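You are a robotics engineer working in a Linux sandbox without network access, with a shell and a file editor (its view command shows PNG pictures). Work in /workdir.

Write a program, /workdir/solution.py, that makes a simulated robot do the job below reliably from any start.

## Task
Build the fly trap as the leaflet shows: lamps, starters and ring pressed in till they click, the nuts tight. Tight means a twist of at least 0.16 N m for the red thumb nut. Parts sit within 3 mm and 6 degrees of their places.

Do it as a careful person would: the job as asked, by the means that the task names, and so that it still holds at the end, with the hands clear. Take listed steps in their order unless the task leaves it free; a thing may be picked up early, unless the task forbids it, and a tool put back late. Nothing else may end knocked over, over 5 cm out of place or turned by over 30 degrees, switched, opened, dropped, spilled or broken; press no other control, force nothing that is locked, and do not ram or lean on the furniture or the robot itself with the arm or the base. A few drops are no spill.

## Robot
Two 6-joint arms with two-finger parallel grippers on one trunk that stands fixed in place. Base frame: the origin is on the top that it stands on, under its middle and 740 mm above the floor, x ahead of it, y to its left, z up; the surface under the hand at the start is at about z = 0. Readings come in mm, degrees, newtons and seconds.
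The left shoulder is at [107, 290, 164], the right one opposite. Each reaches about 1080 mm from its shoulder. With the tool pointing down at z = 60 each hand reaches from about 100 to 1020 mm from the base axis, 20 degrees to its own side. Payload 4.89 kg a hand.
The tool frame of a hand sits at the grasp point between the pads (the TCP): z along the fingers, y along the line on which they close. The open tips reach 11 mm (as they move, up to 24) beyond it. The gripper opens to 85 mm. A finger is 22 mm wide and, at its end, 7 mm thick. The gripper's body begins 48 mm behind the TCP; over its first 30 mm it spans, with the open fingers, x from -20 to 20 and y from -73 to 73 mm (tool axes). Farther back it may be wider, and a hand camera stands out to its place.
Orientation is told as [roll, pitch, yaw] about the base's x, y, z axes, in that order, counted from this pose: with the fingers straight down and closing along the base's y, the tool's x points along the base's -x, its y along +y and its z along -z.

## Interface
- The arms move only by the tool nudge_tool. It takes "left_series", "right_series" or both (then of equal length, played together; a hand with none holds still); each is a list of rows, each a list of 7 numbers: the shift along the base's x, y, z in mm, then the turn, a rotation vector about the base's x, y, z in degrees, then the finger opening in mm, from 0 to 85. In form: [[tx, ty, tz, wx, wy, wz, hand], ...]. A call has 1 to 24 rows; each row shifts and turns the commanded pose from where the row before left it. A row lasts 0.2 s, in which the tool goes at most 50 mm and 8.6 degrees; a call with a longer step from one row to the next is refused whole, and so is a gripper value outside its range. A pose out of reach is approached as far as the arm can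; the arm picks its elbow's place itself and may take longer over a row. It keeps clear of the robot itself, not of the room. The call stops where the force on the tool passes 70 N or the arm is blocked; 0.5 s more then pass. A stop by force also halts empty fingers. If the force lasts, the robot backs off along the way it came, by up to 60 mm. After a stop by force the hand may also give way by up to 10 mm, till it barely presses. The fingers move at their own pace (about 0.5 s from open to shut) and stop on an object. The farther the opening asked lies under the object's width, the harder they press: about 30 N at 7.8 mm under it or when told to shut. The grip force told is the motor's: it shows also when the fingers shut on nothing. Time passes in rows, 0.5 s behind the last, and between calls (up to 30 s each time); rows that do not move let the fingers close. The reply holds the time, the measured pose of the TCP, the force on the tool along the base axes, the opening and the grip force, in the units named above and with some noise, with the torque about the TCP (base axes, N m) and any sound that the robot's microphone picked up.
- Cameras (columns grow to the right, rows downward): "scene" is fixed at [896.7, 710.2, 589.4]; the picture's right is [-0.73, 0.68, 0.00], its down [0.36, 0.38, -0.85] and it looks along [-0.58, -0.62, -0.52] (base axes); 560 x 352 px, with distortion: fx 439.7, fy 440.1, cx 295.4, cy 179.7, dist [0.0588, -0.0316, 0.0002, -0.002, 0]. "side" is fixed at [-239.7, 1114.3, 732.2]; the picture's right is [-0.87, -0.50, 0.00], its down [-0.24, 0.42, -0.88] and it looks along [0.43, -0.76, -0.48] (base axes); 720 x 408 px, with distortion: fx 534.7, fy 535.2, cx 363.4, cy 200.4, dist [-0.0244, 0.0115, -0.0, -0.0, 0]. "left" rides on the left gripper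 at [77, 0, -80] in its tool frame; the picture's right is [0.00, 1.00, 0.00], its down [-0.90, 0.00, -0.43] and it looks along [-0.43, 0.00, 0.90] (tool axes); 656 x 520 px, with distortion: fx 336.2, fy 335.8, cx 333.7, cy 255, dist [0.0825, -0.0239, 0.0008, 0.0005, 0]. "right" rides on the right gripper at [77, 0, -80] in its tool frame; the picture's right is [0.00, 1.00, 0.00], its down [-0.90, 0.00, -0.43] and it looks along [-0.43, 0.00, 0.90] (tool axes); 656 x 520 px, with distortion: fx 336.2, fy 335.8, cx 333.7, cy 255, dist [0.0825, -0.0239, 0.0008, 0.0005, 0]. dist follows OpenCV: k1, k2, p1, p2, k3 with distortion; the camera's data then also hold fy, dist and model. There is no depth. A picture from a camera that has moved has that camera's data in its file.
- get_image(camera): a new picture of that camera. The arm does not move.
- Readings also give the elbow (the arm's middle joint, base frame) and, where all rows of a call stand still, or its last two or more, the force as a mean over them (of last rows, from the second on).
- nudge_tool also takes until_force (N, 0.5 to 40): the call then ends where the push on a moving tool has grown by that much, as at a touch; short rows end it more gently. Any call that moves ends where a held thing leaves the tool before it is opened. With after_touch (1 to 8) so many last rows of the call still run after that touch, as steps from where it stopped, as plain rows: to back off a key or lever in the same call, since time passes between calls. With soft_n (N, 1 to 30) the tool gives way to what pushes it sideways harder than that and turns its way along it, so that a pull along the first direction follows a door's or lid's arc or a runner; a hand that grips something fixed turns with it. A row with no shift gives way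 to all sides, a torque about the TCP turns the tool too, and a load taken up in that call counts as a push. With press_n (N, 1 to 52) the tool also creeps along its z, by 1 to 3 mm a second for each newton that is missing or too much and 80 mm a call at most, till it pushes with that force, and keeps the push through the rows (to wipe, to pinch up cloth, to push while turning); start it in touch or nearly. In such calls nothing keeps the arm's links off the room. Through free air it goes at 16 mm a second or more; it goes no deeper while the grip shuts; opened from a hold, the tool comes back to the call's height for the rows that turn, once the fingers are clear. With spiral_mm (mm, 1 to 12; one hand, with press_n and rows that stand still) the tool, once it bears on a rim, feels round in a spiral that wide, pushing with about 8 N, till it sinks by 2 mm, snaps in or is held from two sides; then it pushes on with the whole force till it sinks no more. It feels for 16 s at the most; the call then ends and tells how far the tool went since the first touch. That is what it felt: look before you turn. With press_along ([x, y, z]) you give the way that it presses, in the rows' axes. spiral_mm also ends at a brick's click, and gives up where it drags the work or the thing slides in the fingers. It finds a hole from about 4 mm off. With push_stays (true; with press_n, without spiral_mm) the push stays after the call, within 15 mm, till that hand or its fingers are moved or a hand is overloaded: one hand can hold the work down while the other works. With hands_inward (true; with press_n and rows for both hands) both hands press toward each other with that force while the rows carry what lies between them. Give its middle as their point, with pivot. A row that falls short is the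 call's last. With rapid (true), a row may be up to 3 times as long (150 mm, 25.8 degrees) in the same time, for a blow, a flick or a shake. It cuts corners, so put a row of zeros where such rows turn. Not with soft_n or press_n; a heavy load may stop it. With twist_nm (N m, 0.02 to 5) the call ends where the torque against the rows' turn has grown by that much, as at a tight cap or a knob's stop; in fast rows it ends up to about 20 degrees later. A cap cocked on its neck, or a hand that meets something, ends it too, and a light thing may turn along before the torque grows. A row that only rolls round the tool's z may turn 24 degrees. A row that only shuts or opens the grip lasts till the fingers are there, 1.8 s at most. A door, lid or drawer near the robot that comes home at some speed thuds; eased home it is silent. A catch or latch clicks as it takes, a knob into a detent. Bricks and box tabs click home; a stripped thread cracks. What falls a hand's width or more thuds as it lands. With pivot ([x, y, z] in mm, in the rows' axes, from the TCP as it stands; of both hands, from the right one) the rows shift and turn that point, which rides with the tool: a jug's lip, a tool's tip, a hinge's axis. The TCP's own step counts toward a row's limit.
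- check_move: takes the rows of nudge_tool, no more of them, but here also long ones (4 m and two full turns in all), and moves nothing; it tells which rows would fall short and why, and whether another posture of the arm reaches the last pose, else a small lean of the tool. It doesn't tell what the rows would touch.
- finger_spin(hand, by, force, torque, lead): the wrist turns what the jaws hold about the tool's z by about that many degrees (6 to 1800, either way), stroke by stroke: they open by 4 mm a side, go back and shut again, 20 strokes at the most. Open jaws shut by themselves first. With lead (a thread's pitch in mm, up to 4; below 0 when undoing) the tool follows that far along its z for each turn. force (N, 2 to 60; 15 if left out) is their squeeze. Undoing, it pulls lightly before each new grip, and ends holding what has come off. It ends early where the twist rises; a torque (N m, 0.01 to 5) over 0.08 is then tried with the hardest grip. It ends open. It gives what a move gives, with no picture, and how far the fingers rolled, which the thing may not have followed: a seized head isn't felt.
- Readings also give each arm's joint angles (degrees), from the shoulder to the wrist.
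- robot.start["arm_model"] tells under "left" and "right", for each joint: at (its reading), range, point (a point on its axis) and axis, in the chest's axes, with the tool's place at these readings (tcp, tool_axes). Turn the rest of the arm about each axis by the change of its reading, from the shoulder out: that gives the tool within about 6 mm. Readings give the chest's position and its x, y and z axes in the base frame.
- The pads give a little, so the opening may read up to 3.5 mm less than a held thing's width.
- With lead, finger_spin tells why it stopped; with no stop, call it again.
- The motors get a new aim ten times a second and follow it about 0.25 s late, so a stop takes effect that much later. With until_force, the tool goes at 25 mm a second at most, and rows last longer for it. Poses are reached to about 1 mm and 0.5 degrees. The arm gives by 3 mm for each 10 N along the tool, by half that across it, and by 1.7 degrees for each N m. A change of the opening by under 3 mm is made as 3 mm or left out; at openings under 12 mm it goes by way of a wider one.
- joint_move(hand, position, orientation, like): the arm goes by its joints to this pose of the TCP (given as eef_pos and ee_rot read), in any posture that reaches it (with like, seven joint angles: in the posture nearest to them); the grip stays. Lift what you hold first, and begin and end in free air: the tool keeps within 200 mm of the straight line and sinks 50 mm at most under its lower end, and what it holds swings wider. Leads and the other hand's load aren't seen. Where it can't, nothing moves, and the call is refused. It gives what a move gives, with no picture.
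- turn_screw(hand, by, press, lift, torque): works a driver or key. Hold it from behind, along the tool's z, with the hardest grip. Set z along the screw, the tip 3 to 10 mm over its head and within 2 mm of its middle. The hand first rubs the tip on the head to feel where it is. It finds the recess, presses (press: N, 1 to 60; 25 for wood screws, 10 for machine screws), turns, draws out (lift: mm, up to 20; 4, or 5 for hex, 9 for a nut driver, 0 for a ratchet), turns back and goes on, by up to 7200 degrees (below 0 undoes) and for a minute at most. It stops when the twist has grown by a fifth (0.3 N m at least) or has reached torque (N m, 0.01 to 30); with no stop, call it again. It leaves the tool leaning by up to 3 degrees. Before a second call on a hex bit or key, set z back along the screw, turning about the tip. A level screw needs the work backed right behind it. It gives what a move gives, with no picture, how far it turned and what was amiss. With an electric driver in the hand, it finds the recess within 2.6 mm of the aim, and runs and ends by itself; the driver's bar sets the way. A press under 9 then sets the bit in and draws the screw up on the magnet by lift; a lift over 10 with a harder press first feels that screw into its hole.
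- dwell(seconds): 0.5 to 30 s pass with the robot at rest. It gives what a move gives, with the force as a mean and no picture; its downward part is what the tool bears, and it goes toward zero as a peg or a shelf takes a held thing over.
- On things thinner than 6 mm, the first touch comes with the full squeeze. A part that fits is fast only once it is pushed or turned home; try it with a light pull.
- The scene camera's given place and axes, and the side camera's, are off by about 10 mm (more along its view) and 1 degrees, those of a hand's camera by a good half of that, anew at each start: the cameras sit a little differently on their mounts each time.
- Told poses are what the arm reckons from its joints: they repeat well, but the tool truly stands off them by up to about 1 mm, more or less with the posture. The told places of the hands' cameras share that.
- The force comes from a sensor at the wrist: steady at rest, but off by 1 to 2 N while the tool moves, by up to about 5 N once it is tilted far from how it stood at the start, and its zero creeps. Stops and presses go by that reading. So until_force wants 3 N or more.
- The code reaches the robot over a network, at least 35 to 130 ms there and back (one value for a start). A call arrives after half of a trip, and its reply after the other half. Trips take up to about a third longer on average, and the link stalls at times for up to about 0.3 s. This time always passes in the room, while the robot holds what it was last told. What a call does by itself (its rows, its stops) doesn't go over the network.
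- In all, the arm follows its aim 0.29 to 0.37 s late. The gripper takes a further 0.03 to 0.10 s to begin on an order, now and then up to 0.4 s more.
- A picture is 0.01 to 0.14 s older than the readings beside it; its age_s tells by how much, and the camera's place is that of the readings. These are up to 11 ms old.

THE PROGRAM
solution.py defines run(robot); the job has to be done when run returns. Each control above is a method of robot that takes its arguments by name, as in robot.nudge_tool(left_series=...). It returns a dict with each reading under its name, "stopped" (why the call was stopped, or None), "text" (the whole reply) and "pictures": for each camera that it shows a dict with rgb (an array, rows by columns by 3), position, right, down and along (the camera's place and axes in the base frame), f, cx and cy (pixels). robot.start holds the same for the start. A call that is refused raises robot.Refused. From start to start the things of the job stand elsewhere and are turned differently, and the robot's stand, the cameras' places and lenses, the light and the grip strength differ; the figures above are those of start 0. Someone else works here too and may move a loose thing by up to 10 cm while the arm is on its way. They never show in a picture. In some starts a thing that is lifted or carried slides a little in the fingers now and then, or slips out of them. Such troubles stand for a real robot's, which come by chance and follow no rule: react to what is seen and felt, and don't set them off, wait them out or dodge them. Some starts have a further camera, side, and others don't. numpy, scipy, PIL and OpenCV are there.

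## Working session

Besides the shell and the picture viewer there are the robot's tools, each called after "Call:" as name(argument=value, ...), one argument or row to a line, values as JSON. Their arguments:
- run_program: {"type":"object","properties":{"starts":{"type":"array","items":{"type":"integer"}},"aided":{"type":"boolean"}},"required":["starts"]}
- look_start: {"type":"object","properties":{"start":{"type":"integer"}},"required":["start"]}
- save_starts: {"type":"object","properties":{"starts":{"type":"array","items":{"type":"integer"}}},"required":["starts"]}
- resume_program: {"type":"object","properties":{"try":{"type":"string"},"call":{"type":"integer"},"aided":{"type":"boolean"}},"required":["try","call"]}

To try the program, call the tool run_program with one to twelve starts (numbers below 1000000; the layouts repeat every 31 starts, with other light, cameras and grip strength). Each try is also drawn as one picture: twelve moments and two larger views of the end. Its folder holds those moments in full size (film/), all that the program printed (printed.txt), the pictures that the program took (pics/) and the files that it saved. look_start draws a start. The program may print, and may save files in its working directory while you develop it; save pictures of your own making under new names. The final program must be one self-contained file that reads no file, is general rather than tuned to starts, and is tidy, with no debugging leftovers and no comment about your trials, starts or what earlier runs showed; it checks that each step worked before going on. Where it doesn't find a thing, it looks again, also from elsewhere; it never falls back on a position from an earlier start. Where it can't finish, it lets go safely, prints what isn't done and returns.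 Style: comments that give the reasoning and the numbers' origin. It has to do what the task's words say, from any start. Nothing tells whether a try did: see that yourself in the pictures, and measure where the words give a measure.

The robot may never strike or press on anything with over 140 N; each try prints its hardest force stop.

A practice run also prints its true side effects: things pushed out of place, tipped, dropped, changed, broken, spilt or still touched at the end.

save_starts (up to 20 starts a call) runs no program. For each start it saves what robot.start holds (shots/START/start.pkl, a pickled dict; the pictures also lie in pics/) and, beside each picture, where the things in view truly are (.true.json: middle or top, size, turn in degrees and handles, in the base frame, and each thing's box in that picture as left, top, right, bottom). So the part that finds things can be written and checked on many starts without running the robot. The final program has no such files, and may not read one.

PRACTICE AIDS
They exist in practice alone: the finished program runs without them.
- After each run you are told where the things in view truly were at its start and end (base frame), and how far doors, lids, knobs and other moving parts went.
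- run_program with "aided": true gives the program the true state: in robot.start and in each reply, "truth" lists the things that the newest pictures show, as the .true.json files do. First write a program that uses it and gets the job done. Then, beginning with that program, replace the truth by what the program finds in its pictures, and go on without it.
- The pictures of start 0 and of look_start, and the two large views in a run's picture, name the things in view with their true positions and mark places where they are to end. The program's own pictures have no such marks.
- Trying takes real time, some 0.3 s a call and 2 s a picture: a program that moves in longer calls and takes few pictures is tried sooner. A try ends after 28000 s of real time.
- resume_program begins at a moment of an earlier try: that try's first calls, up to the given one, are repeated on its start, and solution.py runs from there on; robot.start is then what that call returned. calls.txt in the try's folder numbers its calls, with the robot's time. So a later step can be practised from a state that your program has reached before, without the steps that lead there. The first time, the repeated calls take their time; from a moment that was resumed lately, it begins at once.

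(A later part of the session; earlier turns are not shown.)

```bash
cd /workdir && cat src/i_holds.py src/j_picking.py src/k_watching.py
```

```text
# ----------------------------------------------------------------------------
# Ways to hold the parts
# ----------------------------------------------------------------------------
class Hold:
    """The pads pinch `width` mm at the point `at` of a part, closing along `across` and coming from `coming`.
    The fingertips go `depth` mm past that point, which lies `aside` mm off the pads' middle line.
    `pose` is the tool's pose in the part's frame."""

    def __init__(self, at, coming, across, width, depth, aside, play, cost):
        self.at, self.width, self.depth, self.cost = np.array(at, float), width, depth, cost
        self.for_fitting = False    # whether the part can be put in its place like this
        self.opening = min(85.0, max(13.0, width + 2 * play))    # under 12 mm the fingers swing wide first
        ahead, across = -unit(np.array(coming, float)), unit(np.array(across, float))
        axes = np.column_stack([np.cross(across, ahead), across, ahead])
        self.pose = frame(self.at, axes) @ shift(-aside, 0, depth - tip_reach(width))
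        self.way_in = -Z            # where the hand comes from, in the tool frame

    def tool(self, thing, before=0.0):
        """The tool's pose on this thing, or so many mm before it gets there."""
        return thing.pose @ self.pose @ frame(before * self.way_in)


def holds_around(at, upward, across, width, depth, leans, cost=0.0, plays=(7.0, 3.0), room=math.inf):
    """Holds from `upward`, leaning about the closing line by each angle, with the camera on either side.
    Where the table lies `room` mm under the pinch, the tips stay 2 mm above it."""
    holds = []
    for lean, side, play in itertools.product(leans, (1, -1), plays):
        coming = apply(turn(*(lean * np.array(across, float))), upward)
        # A leaning finger dips its corner, 8 mm off its middle, lower than its tip. If the tip then fell short of
        # going 4.5 mm past the pinch, it would squirt the part out; so the pinch moves toward that corner.
        sine, cosine = abs(math.sin(math.radians(lean))), math.cos(math.radians(lean))
        aside = np.clip((min(depth, 4.5) * cosine + 8 * sine - (room - 2)) / sine, 0, 7) if lean else 0.0
        reach = min(depth, (room - 2 - (8 - aside) * sine) / cosine)
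        holds.append(Hold(at, coming, side * np.array(across), width, reach, -side * np.sign(lean) * aside, play,
                          cost + abs(lean) / 12 + (play < plays[0]) * 2.5))
    return holds


LEANS = (0, -12, 12, -25, 25, -38, 38, -50, 50)    # the steep ones reach in under the arms' own shoulders
NUT_PINCH = (0, 0, 9)


def holds_from_above(kind):
    """Holds on a part that stands as it will in the trap."""
    if kind == "tray":
        holds = holds_around((-54.5, 0, 11), Z, Y, 14, 8, (-10, 0, -22, -35), room=11)
    elif kind == "roof":
        holds = holds_around((0, 0, 15), Z, X, 44, 8, LEANS[:5], room=11)
    elif kind == "card":
        holds = holds_around((0, 0, 89), Z, X, 3, 16, LEANS[:3], plays=(6.0,))
    elif kind.endswith("grille"):
        holds = holds_around((0, 0, 99), Z, X, 4, 25, LEANS[:3], plays=(6.0,))
    elif kind == "post":
        holds = [hold for across in (X, Y) for hold in holds_around((0, 0, 97), Z, across, 20, 15, LEANS[:3])]
    elif kind == "lamp":
        holds = holds_around((0, 0, 78), Z, X, 12, 18, (0,))
    elif kind == "ring":
        holds = holds_around((0, 0, 34), Z, X, 6.6, 13, (0,))
    elif kind == "starter":
        holds = holds_around((0, 0, 27), Z, X, 21, 10, (0,))
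    elif kind == "block":
        holds = [hold for across in (X, Y) for hold in holds_around((0, 0, 12), Z, across, 39, 8, LEANS, room=12)]
    else:
        holds = [hold for angle in range(0, 180, 30)
                 for hold in holds_around(NUT_PINCH, Z, apply(turn(z=angle), X), 23.5, 4, LEANS, room=9)]
    for hold in holds:
        hold.for_fitting = True
    return holds


# Where the first hand takes a part that lies on its side, leaving its top end free: (height on the axis, width).
LOW_PINCHES = {"lamp": [(18.5, 36), (43, 26.8)], "starter": [(3, 21)], "ring": [(-1, 10), (-3.5, 10), (-6, 10)],
               "post": [(40, 20)], "nut": [(7.5, 23.5)]}
# Further places, good enough to carry it to a better spot.
OTHER_PINCHES = {"lamp": [(60, 26.8), (18.5, 36), (85, 26.8)], "starter": [(18, 21), (32, 21)], "ring": [(33, 34.4)],
                 "post": [(70, 20)], "nut": [(7.5, 23.5)]}


def is_upright(thing):
    return thing.pose[2, 2] > 0.95


def holds_from_the_side(thing, pinches, leans, cost=0):
    """Holds on a part that lies on its side, from whichever side is up."""
    upward = thing.pose[2, :3] * [1, 1, 0]
    if thing.kind in ("lamp", "ring"):
        upward = X * np.sign(upward[0])
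    across = unit(np.cross(Z, upward))
    holds = [hold for rank, (height, width) in enumerate(pinches)
             for hold in holds_around((0, 0, height), thing.pose[2, :3], across, width, 9, leans, cost + rank,
                                      room=apply(thing.pose, (0, 0, height))[2])]
    # The pads must not land on a wider piece beside the pinch: the lamp's housing or the ring's collar.
    return [hold for hold in holds if thing.kind not in ("lamp", "ring")
            or finger_boxes(hold.width + 1).grown([2, 0, 0]).at(hold.pose).gap(thing.shape.boxes) > 0]


def holds_for_passing(thing, cost=0):
    return holds_from_the_side(thing, LOW_PINCHES[thing.kind], LEANS[:7], cost)


def drawn_back(holds, upward):
    """The moderately leaning holds, 6 mm farther back along the table, for a part that lies close to an arm's foot."""
    shorter = []
    for hold in map(copy.copy, holds):
        back = upward * (hold.pose[:3, 2] @ upward) - hold.pose[:3, 2]
        if 0.3 < norm(back) < 0.7:
            hold.pose, hold.cost, hold.for_fitting = frame(6 * unit(back)) @ hold.pose, hold.cost + 1.5, False
            shorter.append(hold)
    return shorter


def holds_for_carrying(thing):
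    upward = thing.pose[2, :3]
    if is_upright(thing):
        holds = holds_from_above(thing.kind)
    else:
        holds = holds_from_the_side(thing, OTHER_PINCHES[thing.kind], LEANS) + holds_for_passing(thing, cost=1)
        if thing.kind == "starter":    # by its two ends
            holds += holds_around((0, 0, 18), upward, Z, 36, 9, LEANS, cost=1, room=10.5)
    if thing.kind == "tray":    # by one of its walls, which are 3 to 7 mm thick
        for x, y, across in ((38.5, 0, X), (0, 43.5, Y), (0, -43.5, Y)):
            holds += holds_around((x, y, 12), Z, across, 5.5, 8, LEANS[:7], cost=1, plays=(6.0,), room=9)
    return holds + drawn_back(holds, upward) if thing.kind in ("nut", "starter") else holds


def turned_alike(kind):
    """The turns about its own axis that leave a part the same."""
    step = {"tray": 360, "post": 90, "nut": 30, "starter": 30}.get(kind, 180)
    return [turn(z=angle) for angle in range(0, 360, step)]
# ----------------------------------------------------------------------------
# Picking up, and passing from hand to hand
# ----------------------------------------------------------------------------
STAND_OFF = 60.0    # mm back from a grasp, where the hand takes its last look


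def empty_hand(opening):
    return finger_boxes(opening) + hand_boxes(opening)


def backed(tool, distance):
    return tool @ shift(z=-distance)


def foot_room(tool, opening):
    """How far the hand stays from the axes of the arms' feet. The robot refuses to go under some 88 to 100 mm."""
    axes = np.array([(60, y, z, 0) for y in (420, -420) for z in (0, 20, 40, 60)])
    return empty_hand(opening).at(tool).gap_to_balls(axes)


def lifted(tool, thing):
    """Straight up out of a rack. Off the table, a leaning hand also draws away from what it leans to avoid."""
    return frame(42 * Z if thing.support else 30 * Z - 18 * tool[:3, 2] * [1, 1, 0]) @ tool


def plan_pick(shop, thing, holds, suits):
    """Each (arm, hold) that is free to take the thing and `suits` what follows, the cheapest first."""
    options = []
    for arm in shop.arms:
        # The holds themselves keep the tips off the table, so it is lowered out of the reckoning here.
        space = shop.space(arm, [thing], other_gives_way=True, top=-5.0)
        for hold in holds:
            tool = hold.tool(thing)
            posture = Posture.reaching(arm.sign, tool)
            gap = space.gap(posture, empty_hand(hold.opening), 6)
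            if gap > 1.0 and foot_room(tool, hold.opening) > 88:
                stretch = abs(posture.joints[2] - 100) / 25 + max(0, abs(posture.joints[5]) - 110) / 20
                crowding = max(0, 100 - foot_room(tool, hold.opening)) / 1.5
                repeats = sum(user is arm and effort(used.pose, hold.pose) < 40 for user, used in thing.tried)
                options.append((hold.cost + stretch + crowding + 1.5 * repeats + (6 - gap), len(options), arm, hold, space))
    for _, _, arm, hold, space in sorted(options):
        tool, hand = hold.tool(thing), empty_hand(hold.opening)
        # The hand comes in along its fingers or, where that is barred, the way that it will leave.
        for hold.way_in in (-Z, unit(apply(inv(tool), lifted(tool, thing)[:3, 3]))):
            way = straight(tool, hold.tool(thing, STAND_OFF), 12) + straight(tool, lifted(tool, thing), 15)
            postures = [Posture.reaching(arm.sign, pose) for pose in way]
            if all(space.gap(posture, hand, 2) > 1.0 for posture in postures):
                if any(shop.parkings(arm, postures[::2], hand)) and suits(arm, hold):
                    yield arm, hold
                break


def look_again(shop, thing, shot, least_share=0.5):
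    """Corrects a resting thing's pose from a close shot; tells whether it is still about there.
    A panel seen edge on could be anywhere along its slot, so a part in a rack is first placed by the rack."""
    searches, rack = [(5, 6)], thing.support
    if rack:
        seen = Thing(rack.kind, rack.pose)
        fit = fit_resting(seen, [shot], shop.blinds([rack]).grown(-0.5), 5, 3)
        if fit.count >= 25 and fit.share < 0.4:
            return False
        shop.moved(rack, seen.pose @ inv(rack.pose) if fit.count >= 25 else STANDING)
        searches.insert(0, (2, 1, (1.5, 1.5, 0.4, 0.15, 0.15, 1.5)))
    for search in searches:
        seen = Thing(thing.kind, thing.pose)
        fit = fit_resting(seen, [shot], shop.blinds([thing]), *search)
        if fit.count >= 12 and fit.share > least_share:
            thing.pose = seen.pose
            return True
    return False


def grasp(arm, thing, hold):
    """From the stand-off pose: goes in, shuts the fingers, and checks that they stopped on the part."""
    tool = hold.tool(thing)
    arm.glide(hold.tool(thing, 28))
    touched = arm.feel(tool, 6, 4)
    if effort(arm.tool, tool) > (3 if touched else 8):
        arm.glide(hold.tool(thing, STAND_OFF))
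        raise Trouble(f"the fingers were stopped on their way to the {thing.kind}")
    arm.open_to(0)
    # The pads give, so the opening reads up to 3.5 mm under the width.
    if not max(0.4, hold.width - 4.5) < arm.opening < hold.width + 2:
        arm.open_to(hold.opening)
        arm.glide(hold.tool(thing, STAND_OFF))
        raise Trouble(f"the fingers did not close on the {thing.kind}")
    arm.held, arm.grip, arm.hold = thing, squared(inv(arm.tool) @ thing.pose, hold), hold


def approach(shop, thing, holds, suits):
    """Brings a hand to the stand-off pose of a hold; returns that arm and hold."""
    for arm, hold in itertools.islice(plan_pick(shop, thing, holds, suits), 14):
        tool = hold.tool(thing)
        arm.asked = hold.opening
        try:
            shop.travel(arm, hold.tool(thing, STAND_OFF), then=[tool, lifted(tool, thing)])
            return arm, hold
        except NoWay:
            continue
    raise NoWay(f"no hand can get at the {thing.kind}")


def pick(shop, thing, holds_for, suits):
    """Takes the thing up and returns the arm that has it."""
    for _ in range(4):
        arm, hold = approach(shop, thing, holds_for(thing), suits)
        tool, axes = hold.tool(thing), thing.pose[:3, :3]
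        if not look_again(shop, thing, arm.look()):
            raise Gone(thing, "is not where it was")
        if thing.kind in ("nut", "starter") and is_upright(thing):    # round, so the fit's turn means nothing
            thing.pose = frame(thing.pose[:3, 3], axes)
        if effort(tool, hold.tool(thing)) < 25:
            thing.rested = thing.pose
            thing.tried.append((arm, hold))
            grasp(arm, thing, hold)
            arm.glide(lifted(arm.tool, thing), 6)
            return arm
    raise Trouble(f"the {thing.kind} does not stay put")


def plan_handover(shop, giver, thing, grip, width):
    """(giver's tool, taker's hold) for a meeting in mid-air with both hands leaning in like a V, or None."""
    taker, boxes = giver.other, shop.boxes([thing])
    giving = empty_hand(width + 14)
    best, best_gap = None, 2.5
    for hold in holds_from_above(thing.kind)[::2]:
        if thing.kind == "starter":    # round, so the taker's fingers can always cross the giver's
            hold.pose = turn(z=heading(inv(grip)[:3, 1]) + 90) @ hold.pose
        relative = grip @ hold.pose
        taking = empty_hand(hold.opening)
        apart = taking.at(relative).gap(giving, 12)
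        if apart <= best_gap:
            continue
        # The V's frame: z halves the angle between the hands, y points from the right one to the left.
        up = -unit(Z + relative[:3, 2])
        side = giver.sign * unit(relative[:3, 2] - Z)
        vee = frame(apply(grip, hold.at), np.column_stack([np.cross(side, up), side, up]))
        for (x, z), yaw, roll, pitch in itertools.product(((300, 270), (400, 300), (230, 250)), (0, 25, -25),
                                                          (0, 15, -15), (0, 25, -25)):
            tool = shift(x, 0, z) @ turn(z=yaw) @ turn(x=roll) @ turn(y=pitch) @ inv(vee)
            given = Posture.reaching(giver.sign, tool)
            way = straight(tool @ relative, backed(tool @ relative, STAND_OFF), 30)
            taken = Posture.reaching(taker.sign, way[0])
            if not (given and taken and Posture.reaching(giver.sign, backed(tool, STAND_OFF))):
                continue
            if (Space(boxes, taken).gap(given, giving) > 15
                    and Space(boxes, given, Boxes()).least_gap(taker.sign, way, taking) > 15
                    and giving.at(tool).gap_to_balls(taken.balls()) > 15):
                best, best_gap = (tool, hold), apart
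                break
    return best


def squared(grip, hold):
    """The grip without what the pads don't allow: the part can only slide and turn along their faces."""
    meant = inv(hold.pose)
    pinch = apply(meant, hold.at)
    slide = (apply(grip, hold.at) - pinch) * [1, 0, 1]
    return frame(slide) @ moved_about(pinch, [0, 0, 0, *(rotation_between(meant, grip) * Y)]) @ meant


def fit_held(arm, shots, blinds, reach, slip=(0, 0, 0)):
    """Fits the part in the fingers within `reach` mm and degrees, after a slip sideways, outward and round."""
    grip = squared(arm.grip, arm.hold)
    pinch = apply(grip, arm.hold.at)
    grip = moved_about(pinch, (0, 0, 0, 0, slip[2], 0)) @ shift(slip[0], 0, slip[1]) @ grip
    jobs = [(shot, arm.held.shape, lambda v, seen=inv(shot.eye) @ arm.tool: seen @ moved_about(pinch, v) @ grip,
             (shot.robot.grown(1.0) + blinds).at(inv(shot.eye))) for shot in shots]
    fit = Fit(jobs, (reach / 2, 0.2, reach / 2, 0.05, reach / 3, 0.15),
              {0: (reach, reach / 8), 2: (reach, reach / 8), 4: (reach, reach / 6)})
    fit.grip = moved_about(pinch, fit.values) @ grip
    return fit


SLIPS = (list(itertools.product([0], (0, 9, 18, 27), (0, -12, 12))) + list(itertools.product([0], (0, 9), (-24, 24)))
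         + [(sideways, 0, 0) for sideways in (-20, -10, 10, 20)])


def measure_grip(shop, arm, shots):
    """Finds how the part sits in the fingers now. Long edges match even after a slide along them, so slips are
    tried too, and believed where they fit clearly better. One that spoils the plans made so far is a trouble."""
    blinds = shop.blinds([arm.held])
    fit = fit_held(arm, shots, blinds, 4)
    if fit.share < 0.85:
        slipped = max((fit_held(arm, shots, blinds, 6.5, slip) for slip in SLIPS), key=lambda other: other.evidence)
        fit = slipped if slipped.evidence > fit.evidence + 15 + 0.04 * fit.count else fit
    if fit.share < 0.4:    # after a second go from another side, the touch has to tell
        if shop.setbacks % 2 == 0:
            raise Trouble(f"the {arm.held.kind} can't be made out in the hand")
        return
    slid = effort(arm.grip @ frame(arm.hold.at), fit.grip @ frame(arm.hold.at))
    arm.grip, arm.held.pose = fit.grip, arm.tool @ fit.grip
    if slid > 30:
        raise Trouble(f"the {arm.held.kind} has turned in the fingers")


def hand_over(shop, giver):
    """The other hand takes the part by its top end; returns that arm."""
    thing, taker = giver.held, giver.other
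    plan = plan_handover(shop, giver, thing, giver.grip, giver.hold.width)
    if not plan:
        raise NoWay(f"the hands can't meet to pass the {thing.kind}")
    tool, hold = plan
    if taker.tool[2, 3] < 330:    # down there it would be shut in under the giver
        shop.park(taker)
    shop.travel(giver, tool)
    taker.asked = hold.opening
    if not shop.go(taker, Posture.reaching(taker.sign, hold.tool(thing, 40))):
        raise NoWay(f"no way to the {thing.kind} in the other hand")
    shots = [giver.look(), taker.look()]
    measure_grip(shop, giver, shots)
    # The two arms disagree by a millimetre or two, so the taker goes by its own eye.
    seen = Thing(thing.kind, thing.pose)
    fit = fit_resting(seen, shots[1:], Boxes(), 3, 0, (2, 2, 2, 1, 1, 1))
    grasp(taker, seen if fit.share > 0.3 else thing, hold)
    giver.held, taker.held = None, thing
    giver.open_to(giver.hold.opening)
    giver.glide(backed(giver.tool, STAND_OFF), 12)
    return taker
# ----------------------------------------------------------------------------
# Lining a held part up with its place. A hand's own camera judges depth poorly, so the idle arm looks on from
# the side. Each camera sees the part and the trap in one picture, which cancels the arms' own errors.
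# ----------------------------------------------------------------------------
def post_watcher(shop, arm, points, tools):
    """Brings the idle arm to where it sees these points from the side, clear of the working arm at all these
    tool poses; tells whether it got there. The best view is along the fingers' closing line, across the way
    in which a part can slide, but a nut would be hidden behind a finger from there. The black ring only shows
    from high up, against the roof. After a setback, another side gets its turn."""
    watcher, target = arm.other, np.mean(points, axis=0)
    along = heading(arm.tool[:3, 1])
    best_aside = (65 if arm.held.kind == "nut" else 0) + (0, 0, 30, 50)[shop.setbacks % 4]
    tilts = (45, 35) if arm.held.kind == "ring" else (65, 55, 45, 35)
    postures = [Posture.reaching(arm.sign, tool) for tool in tools]
    spaces = [Space(shop.boxes(), posture, arm.body(arm.hold.opening)) for posture in postures if posture]
    blinds = shop.blinds([arm.held]).grown(-0.5) + empty_hand(arm.opening).at(arm.tool) + arm.posture.boxes()
    options = []
    for azimuth, tilt, distance in itertools.product(range(0, 360, 15), tilts, (230, 280, 340, 420)):
        eye = eye_on(target, azimuth, tilt, distance)
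        hidden = blinds.hide(eye[:3, 3], points).any(0).mean()
        aside = abs(wrap(azimuth - along, 180))
        cost = 8 * hidden + ((aside - best_aside) / 35) ** 2 + (65 - tilt) / 20 + distance / 70
        options += [(cost + dip / 60, len(options), eye @ turn(x=dip)) for dip in (0, 18)]
    tries = 0
    for _, _, eye in sorted(options, key=lambda option: option[:2]):
        posture = Posture.reaching(watcher.sign, watcher.tool_for_eye(eye))
        if all(space.gap(posture, empty_hand(85), 18) > TRAVEL_GAP for space in spaces):
            watcher.asked = 85.0
            if shop.go(watcher, posture):
                return True
            tries += 1
            if tries > 4:
                break
    return False


def fit_trap(shop, shot, reach=4.0):
    """The trap's pose as this shot has it. Posts and roof, once built in, help to tie the base down."""
    marks = [shop.base] + [thing for thing in shop.load_of(shop.base) if thing.kind in ("post", "roof")]
    pivot, seen = shop.base.middle(), inv(shot.eye)
    jobs = [(shot, mark.shape, lambda v, pose=mark.pose: seen @ moved_about(pivot, v) @ pose,
             (shot.robot.grown(1.5) + shop.blinds([mark]).grown(-0.3)).at(seen)) for mark in marks]
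    sweep = {0: (reach, reach / 8), 1: (reach, reach / 8), 5: (reach / 4, reach / 16)}
    fit = Fit(jobs, (reach, reach, 1.0, 0.2, 0.2, reach / 4), sweep)
    fit.moved = moved_about(pivot, fit.values)
    return fit


def place_trap(shop, shot):
    """The trap stands loose and shifts a little under the work, so each look corrects its pose."""
    fit = fit_trap(shop, shot)
    if fit.share > 0.5 and fit.count > 40:
        shop.moved(shop.base, fit.moved)
    return fit


def sight(shop, arm, watched):
    """Shots from the working hand and the watcher, brought into one frame by what both show of the trap."""
    shots = [arm.look()] + ([arm.other.look()] if watched else [])
    fits = [place_trap(shop, shots[0])]
    for shot in shots[1:]:
        fits.append(fit_trap(shop, shot))
        if fits[-1].share > 0.5:
            shot.eye = inv(fits[-1].moved) @ shot.eye
    if max((fit.share for fit in fits if fit.count > 100), default=1.0) < 0.35:
        raise Gone(shop.base, "is not where it was")
    return shots


def line_up(shop, arm, place, watched):
    """Measures the part in the hand and moves it to `place` on the base, until a look finds little to correct.
    The ring is measured from afar only: close up, its black plug merges with the black hole."""
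    for _ in range(4):
        measure_grip(shop, arm, sight(shop, arm, watched))
        goal = shop.base.pose @ place @ inv(arm.grip)
        off = effort(arm.tool, goal)
        if arm.feel(goal, 7, 5):
            raise Trouble(f"the {arm.held.kind} met something on its way in")
        if off < 7 or arm.held.kind == "ring":
            return
```

```bash
cd /workdir && cat src/l_seating.py src/m_clearing.py
```

```text
# ----------------------------------------------------------------------------
# Putting a part in its place
# ----------------------------------------------------------------------------
POST_FOOT = DECK - 4
ROOF_LEVEL = POST_FOOT + 112
PITCH = 1.0     # mm, of the M6 rods
PROUD = 4.5     # mm: the touch tells that a part is home; a look from afar, which errs by 2 mm, backs that up
TIGHT = 0.25    # N m: the 0.16 asked for, plus twice what the wrist's reading may be off


class Seat:
    """A part's place in the base's frame. It comes in against `away`, first meets the trap `entry` mm out,
    and slides freely until it `bears` that far out: on its seat, on a catch or on the thread."""

    def __init__(self, kind, pose, entry, away=Z, clicks=False):
        self.kind, self.pose, self.entry, self.away, self.clicks = kind, pose, entry, away, clicks
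        self.bears = 7.0 if kind == "nut" else 1.4 if clicks else 0.1

    def out(self, distance):
        """The shift from the place to this far out. The tray rides in the middle of its 3 mm of headroom."""
        return frame(self.away * distance + Z * (1.5 if self.kind == "tray" else 0))


# In the leaflet's order.
SEATS = ([Seat("tray", shift(-29.5, 0, 6), 80.5, away=-X)]
         + [Seat("lamp", shift(SOCKET_X, y, DECK - 10), 10, clicks=True) for y in (LAMP_Y, -LAMP_Y)]
         + [Seat("starter", shift(SOCKET_X, y, DECK - 8), 8, clicks=True) for y in (STARTER_Y, -STARTER_Y)]
         + [Seat("card", shift(SLOT_X, 0, DECK - 12), 12)]
         + [Seat("post", shift(x, y, POST_FOOT), ROD_TOP - POST_FOOT) for x, y in RODS]
         + [Seat("wide grille", shift(x, 0, DECK), ROOF_LEVEL - DECK) for x in (53, -53)]
         + [Seat("narrow grille", shift(0, y, DECK) @ turn(z=90), ROOF_LEVEL - DECK) for y in (93, -93)]
         + [Seat("roof", shift(z=ROOF_LEVEL), ROD_TOP - ROOF_LEVEL)]
         + [Seat("nut", shift(x, y, ROOF_LEVEL + 4), ROD_TOP - ROOF_LEVEL - 4) for x, y in RODS]
         + [Seat("ring", shift(z=ROOF_LEVEL + 24 - 13.8), 13.8, clicks=True)])


def ways_in(shop, arm, thing, seat, grip, opening):
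    """The seat's pose in each of its alike turns that this grip can bring the part to, best first."""
    space, blinds = shop.space(arm, [thing], other_gives_way=True), shop.blinds([thing])
    ways = []
    for place in (seat.pose @ alike for alike in turned_alike(seat.kind)):
        poses = [shop.base.pose @ seat.out(out) @ place for out in np.linspace(0, seat.entry + SLIP + 10, 6)]
        tools = [pose @ inv(grip) for pose in poses]
        gap = space.least_gap(arm.sign, tools, empty_hand(opening), 4)
        if gap > 1:
            hidden = blinds.hide((tools[-2] @ MOUNT)[:3, 3], thing.shape.boxes.at(poses[-2]).corners()).any(0).mean()
            roll = abs(Posture.reaching(arm.sign, tools[0]).joints[5])
            ways.append((3 * hidden + roll / 100 - gap / 2, len(ways), place))
    return [place for _, _, place in sorted(ways)]


def hover(shop, arm, seat):
    """Carries the part to outside its place; returns that place and whether the other arm watches."""
    thing = arm.held
    places = ways_in(shop, arm, thing, seat, arm.grip, arm.hold.opening)
    if not places:
        raise NoWay(f"the {thing.kind} can't be put in as it is held")
    place = places[0]

    def tool_at(out, lift=0.0):
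        return shop.base.pose @ shift(z=lift) @ seat.out(out) @ place @ inv(arm.grip)

    # The first stop is far enough out for a part that has slid in the fingers on the way.
    far = (seat.entry + 10, SLIP + 10) if thing.kind == "tray" else (seat.entry + SLIP + 10, 0)
    shop.travel(arm, tool_at(*far), then=[tool_at(0)])
    near = shop.base.pose @ seat.out(seat.entry + 4) @ place
    tools = [arm.tool, tool_at(seat.entry), tool_at(0)]
    return place, post_watcher(shop, arm, thing.shape.boxes.at(near).corners(), tools)


def still_out(shop, arm, seat):
    """How far the held part has yet to go."""
    return (apply(inv(shop.base.pose), arm.held.pose[:3, 3]) - seat.pose[:3, 3]) @ seat.away


def advance(shop, arm, seat, to, force, pace):
    """Goes straight on from where the tool is until the part is `to` mm out; tells whether it met something."""
    way = shop.base.pose[:3, :3] @ seat.away * (to - still_out(shop, arm, seat))
    return still_out(shop, arm, seat) > to + 0.3 and arm.feel(frame(way) @ arm.aim, force, pace)


def tap_offsets(seat, count):
    """Sideways offsets that wind outward from nothing like a sunflower's seeds, to 2 mm at the 25th.
    A panel is tried across its slot with each end on its own; the roof is also turned a little."""
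    a, b = 0.4 * math.sqrt(count) * np.array([math.cos(2.4 * count), math.sin(2.4 * count)])
    third = 0.25 * math.sqrt(count) * math.sin(1.7 * count)
    reach = norm(SHAPES[seat.kind].boxes.halves[0, :2])
    if seat.kind == "tray":
        return shift(0, a, third / 2)
    if seat.kind == "card" or seat.kind.endswith("grille"):
        return shift(a, third) @ turn(z=math.degrees(0.7 * b / reach))
    return shift(a, b) @ turn(z=math.degrees(third / max(reach, 40)))


def slide_home(shop, arm, seat, place):
    """Slides the part in until it bears. Where it catches before that, it is lifted and tapped down a little to
    one side. Taps of under 4 N neither push the light trap about much nor turn a panel in the fingers."""
    middle, aside, deepest, misses = seat.pose, seat.pose, math.inf, 0
    while misses < 14:
        inside, free = still_out(shop, arm, seat) < seat.entry - 1.2, arm.force
        force = 3.5 + (min(misses, 3) + 6 * seat.clicks) * inside
        # A stop comes 0.3 s late, so the tool creeps wherever it may meet something.
        stages = [(seat.entry - 6, force, 0.7), (seat.bears + 7, force + 2, 4), (seat.bears - 5, force + 2, 1)]
        for to, limit, pace in stages if seat.entry > 16 else [(seat.bears - 5, force, 0.7)]:
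            if advance(shop, arm, seat, to, limit, pace):
                break
        caught = still_out(shop, arm, seat)
        # A plug that is half in can only be resting on its catch.
        if caught < (seat.entry / 2 if seat.clicks else seat.bears + 1.4):
            return
        if caught < deepest - 2:
            middle, deepest, misses = aside, caught, 0
        # A chamfer pushes the part toward the hole; under 1.5 N that is lost in the sensor's noise.
        push = shop.base.pose[:3, :3].T @ (arm.force - free)
        push -= seat.away * (push @ seat.away)
        if norm(push) > 1.5:
            middle = aside = frame(0.5 * unit(push)) @ aside
        else:
            aside = middle @ tap_offsets(seat, misses)
        misses += 1
        arm.glide(shop.base.pose @ seat.out(caught + 1.5) @ aside @ inv(seat.pose) @ place @ inv(arm.grip), 4)
    raise Trouble(f"the {seat.kind} does not go in")


def press_home(shop, arm, seat):
    """Tells whether the catch snapped, which takes 14 to 20 N. The arm gives by 1 mm for each 3 N, so it aims
    well past the place."""
    for force in (24, 32, 40):
        if "snap" not in arm.sounds:
            advance(shop, arm, seat, -4 - force / 2.5, force, 1)
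    return "snap" in arm.sounds


def let_go(arm, back=50.0):
    arm.held = None
    arm.open_to(arm.hold.opening)
    arm.glide(backed(arm.tool, back), 10)


def take_again(shop, arm, thing):
    """Grips a part that stands in its seat, squarely from above."""
    hold = min(holds_from_above(thing.kind), key=lambda hold: 200 * hold.cost + effort(arm.tool, hold.tool(thing)))
    arm.asked = hold.opening
    shop.travel(arm, hold.tool(thing, 45))
    grasp(arm, thing, hold)


def tighten(shop, arm):
    """Spins a nut that sits on its rod down the six turns to the roof. Tells whether it is tight: the wrist has met
    the twist, and another try from a fresh grip has gained nothing."""
    nut = arm.held
    if angle_between(arm.tool[:3, 2], -Z) > 3:    # the wrist only spins about its own axis
        let_go(arm)
        nut.pose = frame(nut.pose[:3, 3]) @ turn(z=heading(arm.tool[:3, 1]))
        take_again(shop, arm, nut)
    arm.held = None
    for _ in range(6):
        reply = arm.call("finger_spin", hand=arm.name, by=1800, lead=PITCH, force=15, torque=TIGHT)
        arm.aim, why = arm.tool, reply["stopped"] or ""
        if why and ("twist" not in why or reply["fingers rolled"] < 20):
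            return "twist" in why
    return False


def look_at_seat(shop, arm, thing, seat, place, watched):
    """How far out of its place the part stands, now that the hand has left it. In doubt, other sides are tried."""
    def further_looks():
        corners = thing.shape.boxes.at(place).corners()
        outer_end = apply(shop.base.pose, corners[np.argsort(corners @ seat.away)[-4:]].mean(0))
        for azimuth in (30, -120, 150, -60):
            shot = close_look(shop, [outer_end], [azimuth, azimuth + 30], (35, 20), (280, 350), [thing])
            if shot:
                place_trap(shop, shot)
                yield [shot]

    # The card leans in its slot by up to 3 degrees.
    stances = [frame(seat.away * out) @ place for out in (0, 4, 8)]
    stances += [place @ turn(y=lean) for lean in (2.5, -2.5) if seat.kind == "card"]
    for shots in itertools.chain([sight(shop, arm, watched)], further_looks()):
        best, best_share = None, 0.45
        for stance in stances:
            thing.pose = shop.base.pose @ stance
            fit = fit_resting(thing, shots, shop.blinds([thing]).grown(-0.3), sigma=(2, 2, 2, 1.5, 1.5, 3))
            off = step_between(place, inv(shop.base.pose) @ thing.pose)
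            in_line = norm(np.cross(off[:3], seat.away)) < 3 and norm(off[3:]) < 6    # as the task has it
            if in_line and fit.share > best_share and fit.count >= 12:
                best, best_share = off[:3] @ seat.away, fit.share + 0.1
        thing.pose = shop.base.pose @ frame(seat.away * (best or 0.0)) @ place
        if best is not None:
            return best
    raise Gone(thing, "does not sit in its place")


def put_in(shop, arm, seat):
    """Brings the held part home, lets go and checks it. One that still stands proud is gripped again."""
    thing = arm.held
    place, watched = hover(shop, arm, seat)
    arm.sounds = ""
    for attempt in range(3):
        try:
            if attempt:
                take_again(shop, arm, thing)
            else:
                line_up(shop, arm, seat.out(seat.entry + (10 if thing.kind == "tray" else 4)) @ place, watched)
            slide_home(shop, arm, seat, place)
            fast = tighten(shop, arm) if seat.kind == "nut" else not seat.clicks or press_home(shop, arm, seat)
        except Gone as gone:
            if gone.thing is not thing:
                raise
            fast = False    # it slipped, and may well have dropped into its place
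        let_go(arm)
        if look_at_seat(shop, arm, thing, seat, place, watched and not attempt) < PROUD and fast:
            thing.pose, thing.support = shop.base.pose @ place, shop.base
            return
    raise Lost(f"the {seat.kind} does not go home")
# ----------------------------------------------------------------------------
# Making room, and finding what has strayed
# ----------------------------------------------------------------------------
# What the tray and the fingers on its handle sweep in front of the base.
LANE = Boxes.spanning((-166, -70, -50, 50, 0, 30), (-205, -166, -32, 32, 0, 30))
# The room that the finished trap takes.
TRAP = Boxes.spanning((-72, 72, -112, 112, 0, 180))
# Around the arms' feet and the mast's, where few holds are in reach.
FEET = Boxes.spanning((-100, 190, 290, 550, 0, 50), (-100, 190, -550, -290, 0, 50), (-100, 110, -110, 110, 0, 50))


def loose(shop, kind=None):
    """The things that aren't built in, or those of one kind."""
    return [thing for thing in shop.things if shop.base not in (thing, thing.support) and kind in (None, thing.kind)]


def spots_near(shop, thing, pose, room, reserved, yaws=(0,), cell=20):
    """Poses on the table around this one, nearest first, where the thing has so much room on all sides."""
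    taken = sum((other.boxes() for other in shop.standing([thing])), MAST + reserved)
    columns = np.vstack([arm.posture.balls(0, 1) for arm in shop.arms])
    middle = apply(pose @ inv(thing.pose), thing.middle())
    steps = cell * np.arange(-15, 16)
    for dx, dy in sorted(itertools.product(steps, steps), key=lambda step: math.hypot(*step)):
        if 60 < middle[0] + dx < TABLE_FAR - 60 and 80 < middle[1] + dy - shop.wall < TABLE_WIDTH - 80:
            for yaw in yaws:
                spot = moved_about(middle, (dx, dy, 0, 0, 0, yaw)) @ pose
                boxes = thing.shape.boxes.at(spot)
                if boxes.gap(taken, room + 1) >= room and boxes.gap_to_balls(columns) >= room:
                    yield spot


def ways_down(shop, arm, thing, spots, grip, opening):
    """(spot, tool poses over it, on it and away) for each of these spots that the hand has room at."""
    space, hand = shop.space(arm, [thing], other_gives_way=True, top=-5.0), empty_hand(opening)
    for spot in spots:
        tool = spot @ inv(grip)
        way = [shift(z=30) @ tool, tool, backed(tool, STAND_OFF)]
        if all(space.gap(Posture.reaching(arm.sign, pose), hand, 4) > 2 for pose in way):
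            yield spot, way


def pick_to_carry(shop, thing, spots):
    return pick(shop, thing, holds_for_carrying,
                lambda arm, hold: any(ways_down(shop, arm, thing, spots, inv(hold.pose), hold.opening)))


def set_down(shop, arm, spots):
    """Sets the held thing down on the first of these spots that the hand can get to."""
    thing = arm.held
    for spot, way in ways_down(shop, arm, thing, spots, arm.grip, arm.hold.opening):
        try:
            shop.travel(arm, way[0], then=way[1:])
        except NoWay:
            continue
        arm.glide(shift(z=18) @ way[1], 8)
        arm.feel(shift(z=-3) @ way[1], 4, 1.5)
        let_go(arm)
        thing.pose, thing.rested, thing.support = spot, spot, None
        return
    raise NoWay(f"there is no spot to set the {thing.kind} down")


def lay_aside(shop, arm):
    """Sets down what the hand holds, as it rested before or else just as it hangs. Tells whether it will stay so."""
    thing, lane = arm.held, LANE.at(shop.base.pose)
    try:
        set_down(shop, arm, [thing.rested] if thing.support else spots_near(shop, thing, thing.rested, 20, lane))
        return True
    except NoWay:
        hanging = shift(z=-thing.boxes().corners()[:, 2].min()) @ thing.pose
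        set_down(shop, arm, itertools.islice(spots_near(shop, thing, hanging, 50, lane + FEET), 0, 400, 10))
        return False


def within_grasp(shop, thing, move=np.zeros(3)):
    """Whether a hand could get hold of the thing after this shift."""
    start, thing.pose = thing.pose, frame(move) @ thing.pose
    possible = any(plan_pick(shop, thing, holds_for_carrying(thing), lambda arm, hold: True))
    thing.pose = start
    return possible


def ways_out(shop, thing, reserved):
    """Straight shifts along the table that bring a thing into the open, best first."""
    others = sum((other.boxes() for other in shop.standing([thing])), MAST)
    others += Boxes.spanning((-900, 1500, -1200, shop.wall, 0, 1500))
    columns, middle = np.vstack([arm.posture.balls(0, 1) for arm in shop.arms]), thing.middle()

    def room(move):
        boxes = thing.boxes().at(frame(move))
        return min(boxes.gap(others, 60), boxes.gap_to_balls(columns) / 2)

    moves = [turn(z=angle)[:3, 0] * length for angle in range(0, 360, 15) for length in (40, 80, 120)]
    moves = [move for move in moves if TABLE_NEAR + 90 < middle[0] + move[0] < TABLE_FAR - 60
             and middle[1] + move[1] < shop.wall + TABLE_WIDTH - 80
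             and min(room(part * move) for part in (0.25, 0.5, 0.75, 1)) > min(room(0 * move), 3) - 0.5]
    moves.sort(key=lambda move: norm(move) / 8 - min(room(move), 2 * thing.boxes().at(frame(move)).gap(reserved)))
    return [move for move in moves if within_grasp(shop, thing, move)] or moves


def behind(thing, along):
    """Tool poses with the shut fingers, which are 14 mm thick, low on the table and 4 mm behind the thing."""
    middle = thing.middle() * [1, 1, 0] + 7 * Z
    spot = middle + along * (((thing.boxes().corners() - middle) @ along).min() - 18)
    return [hold.pose for hold in holds_around(spot, Z, along, 0, 9, LEANS, plays=[0], room=7)]


def on_top(thing, along):
    """Tool poses with the shut fingertips on the thing."""
    spot = np.r_[thing.middle()[:2], thing.boxes().corners()[:, 2].max()]
    return [hold.pose for lean, angle in itertools.product(LEANS[:5], (0, 90, 45, -45))
            for hold in holds_around(spot, Z, apply(turn(z=angle), along), 0, 0, [lean], plays=[0])]


def slide_out(shop, thing, reserved):
    """Slides a thing that leaves the fingers no room into the open. They push it from behind, or where they don't
    fit there, press on it and draw it along."""
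    spaces = {arm: shop.space(arm, [thing], other_gives_way=True, top=-5.0) for arm in shop.arms}
    arms = sorted(shop.arms, key=lambda arm: -arm.sign * thing.middle()[1])
    for contacts, move, arm in itertools.product((behind, on_top), ways_out(shop, thing, reserved), arms):
        for start in contacts(thing, unit(move)):
            end = frame(move + 8 * unit(move)) @ start
            way = [start, frame(move / 2) @ start, end, backed(end, STAND_OFF), backed(start, STAND_OFF)]
            if all(foot_room(pose, 0) > 92 and spaces[arm].gap(Posture.reaching(arm.sign, pose), empty_hand(0), 4) > 2
                   for pose in way):
                arm.asked = 0.0
                try:
                    shop.travel(arm, way[-1], then=way[:-1])
                except NoWay:
                    break
                arm.glide(backed(start, 20))
                if contacts is on_top:
                    arm.feel(shift(z=-8) @ start, 4, 1.5)
                    arm.follow([[arm.aim, frame(move) @ arm.aim]], 4, press_n=5, press_along=[0, 0, -1])
                elif not arm.feel(start, 6, 4):
                    arm.feel(end, 8, 4)
                shop.moved(thing, frame((arm.tool - start)[:3, 3] * [1, 1, 0]))
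                arm.glide(frame(-5 * unit(move)) @ backed(arm.tool, STAND_OFF), 10)
                return
    raise NoWay(f"the {thing.kind} can't be got out from where it lies")


def move_aside(shop, thing, reserved, will_do=lambda: True):
    """Brings a thing to a free spot outside what is reserved, such that `will_do` holds with it lying there."""
    def does(spot):
        thing.pose = spot
        return will_do()

    start, yaws = thing.pose, (0,) if thing.kind == "block" else (0, 60, -60, 120, -120, 180)
    roomy = list(itertools.islice(spots_near(shop, thing, start, 35, reserved + FEET, yaws, 45), 1, 600, 5))
    spots = list(itertools.islice(filter(does, roomy), 18)) or roomy
    thing.pose = start
    try:
        arm = pick_to_carry(shop, thing, spots)
    except NoWay:
        slide_out(shop, thing, reserved)
        find_again(shop, thing)
        return
    set_down(shop, arm, itertools.chain(spots, roomy, spots_near(shop, thing, start, 20, reserved)))


def relocate(shop, thing, shots, area):
    """Finds a thing anew in these shots, and moves its load along; tells whether it turned up somewhere else."""
    known = [other for other in shop.things if thing not in (other, other.support)]
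    for found in find(thing.kind, 1, shots, known, area) if thing.kind in LOOKS else ():
        alike = [found.pose] + [found.pose @ turn(z=180)] * thing.kind.endswith("board")
        pose = min(alike, key=lambda pose: effort(pose, thing.pose))
        if effort(pose, thing.pose) > 4:
            shop.moved(thing, pose @ inv(thing.pose))
            thing.support = None
            return True
    return False


def find_again(shop, thing):
    """Looks for a thing that has moved: first around where it was last known, then all over the table.
    It may have dropped back to where it was picked up, or have gone along with its rack."""
    x, y = thing.middle()[:2]
    nearby = (close_look(shop, [(x, y, 60)], [azimuth, azimuth + 45, azimuth - 45], (10, 25), (380, 460),
                         [thing, thing.support, *shop.load_of(thing.support or thing)])
              for azimuth in np.roll((0, 90, -90), shop.setbacks - 1))
    shots, thing.pose = [], thing.rested
    for shot in filter(None, itertools.chain(nearby, (view(shop, arm, eye) for arm, eye in lookouts(shop)))):
        shots.append(shot)
        area = (x - 200, x + 200, y - 200, y + 200) if len(shots) < 3 else shop.table()
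        if (any(relocate(shop, sought, shots, area) for sought in (thing, thing.support) if sought)
                or look_again(shop, thing, shot, 0.7)):
            return
    raise Lost(f"the {thing.kind} is nowhere to be seen")
```

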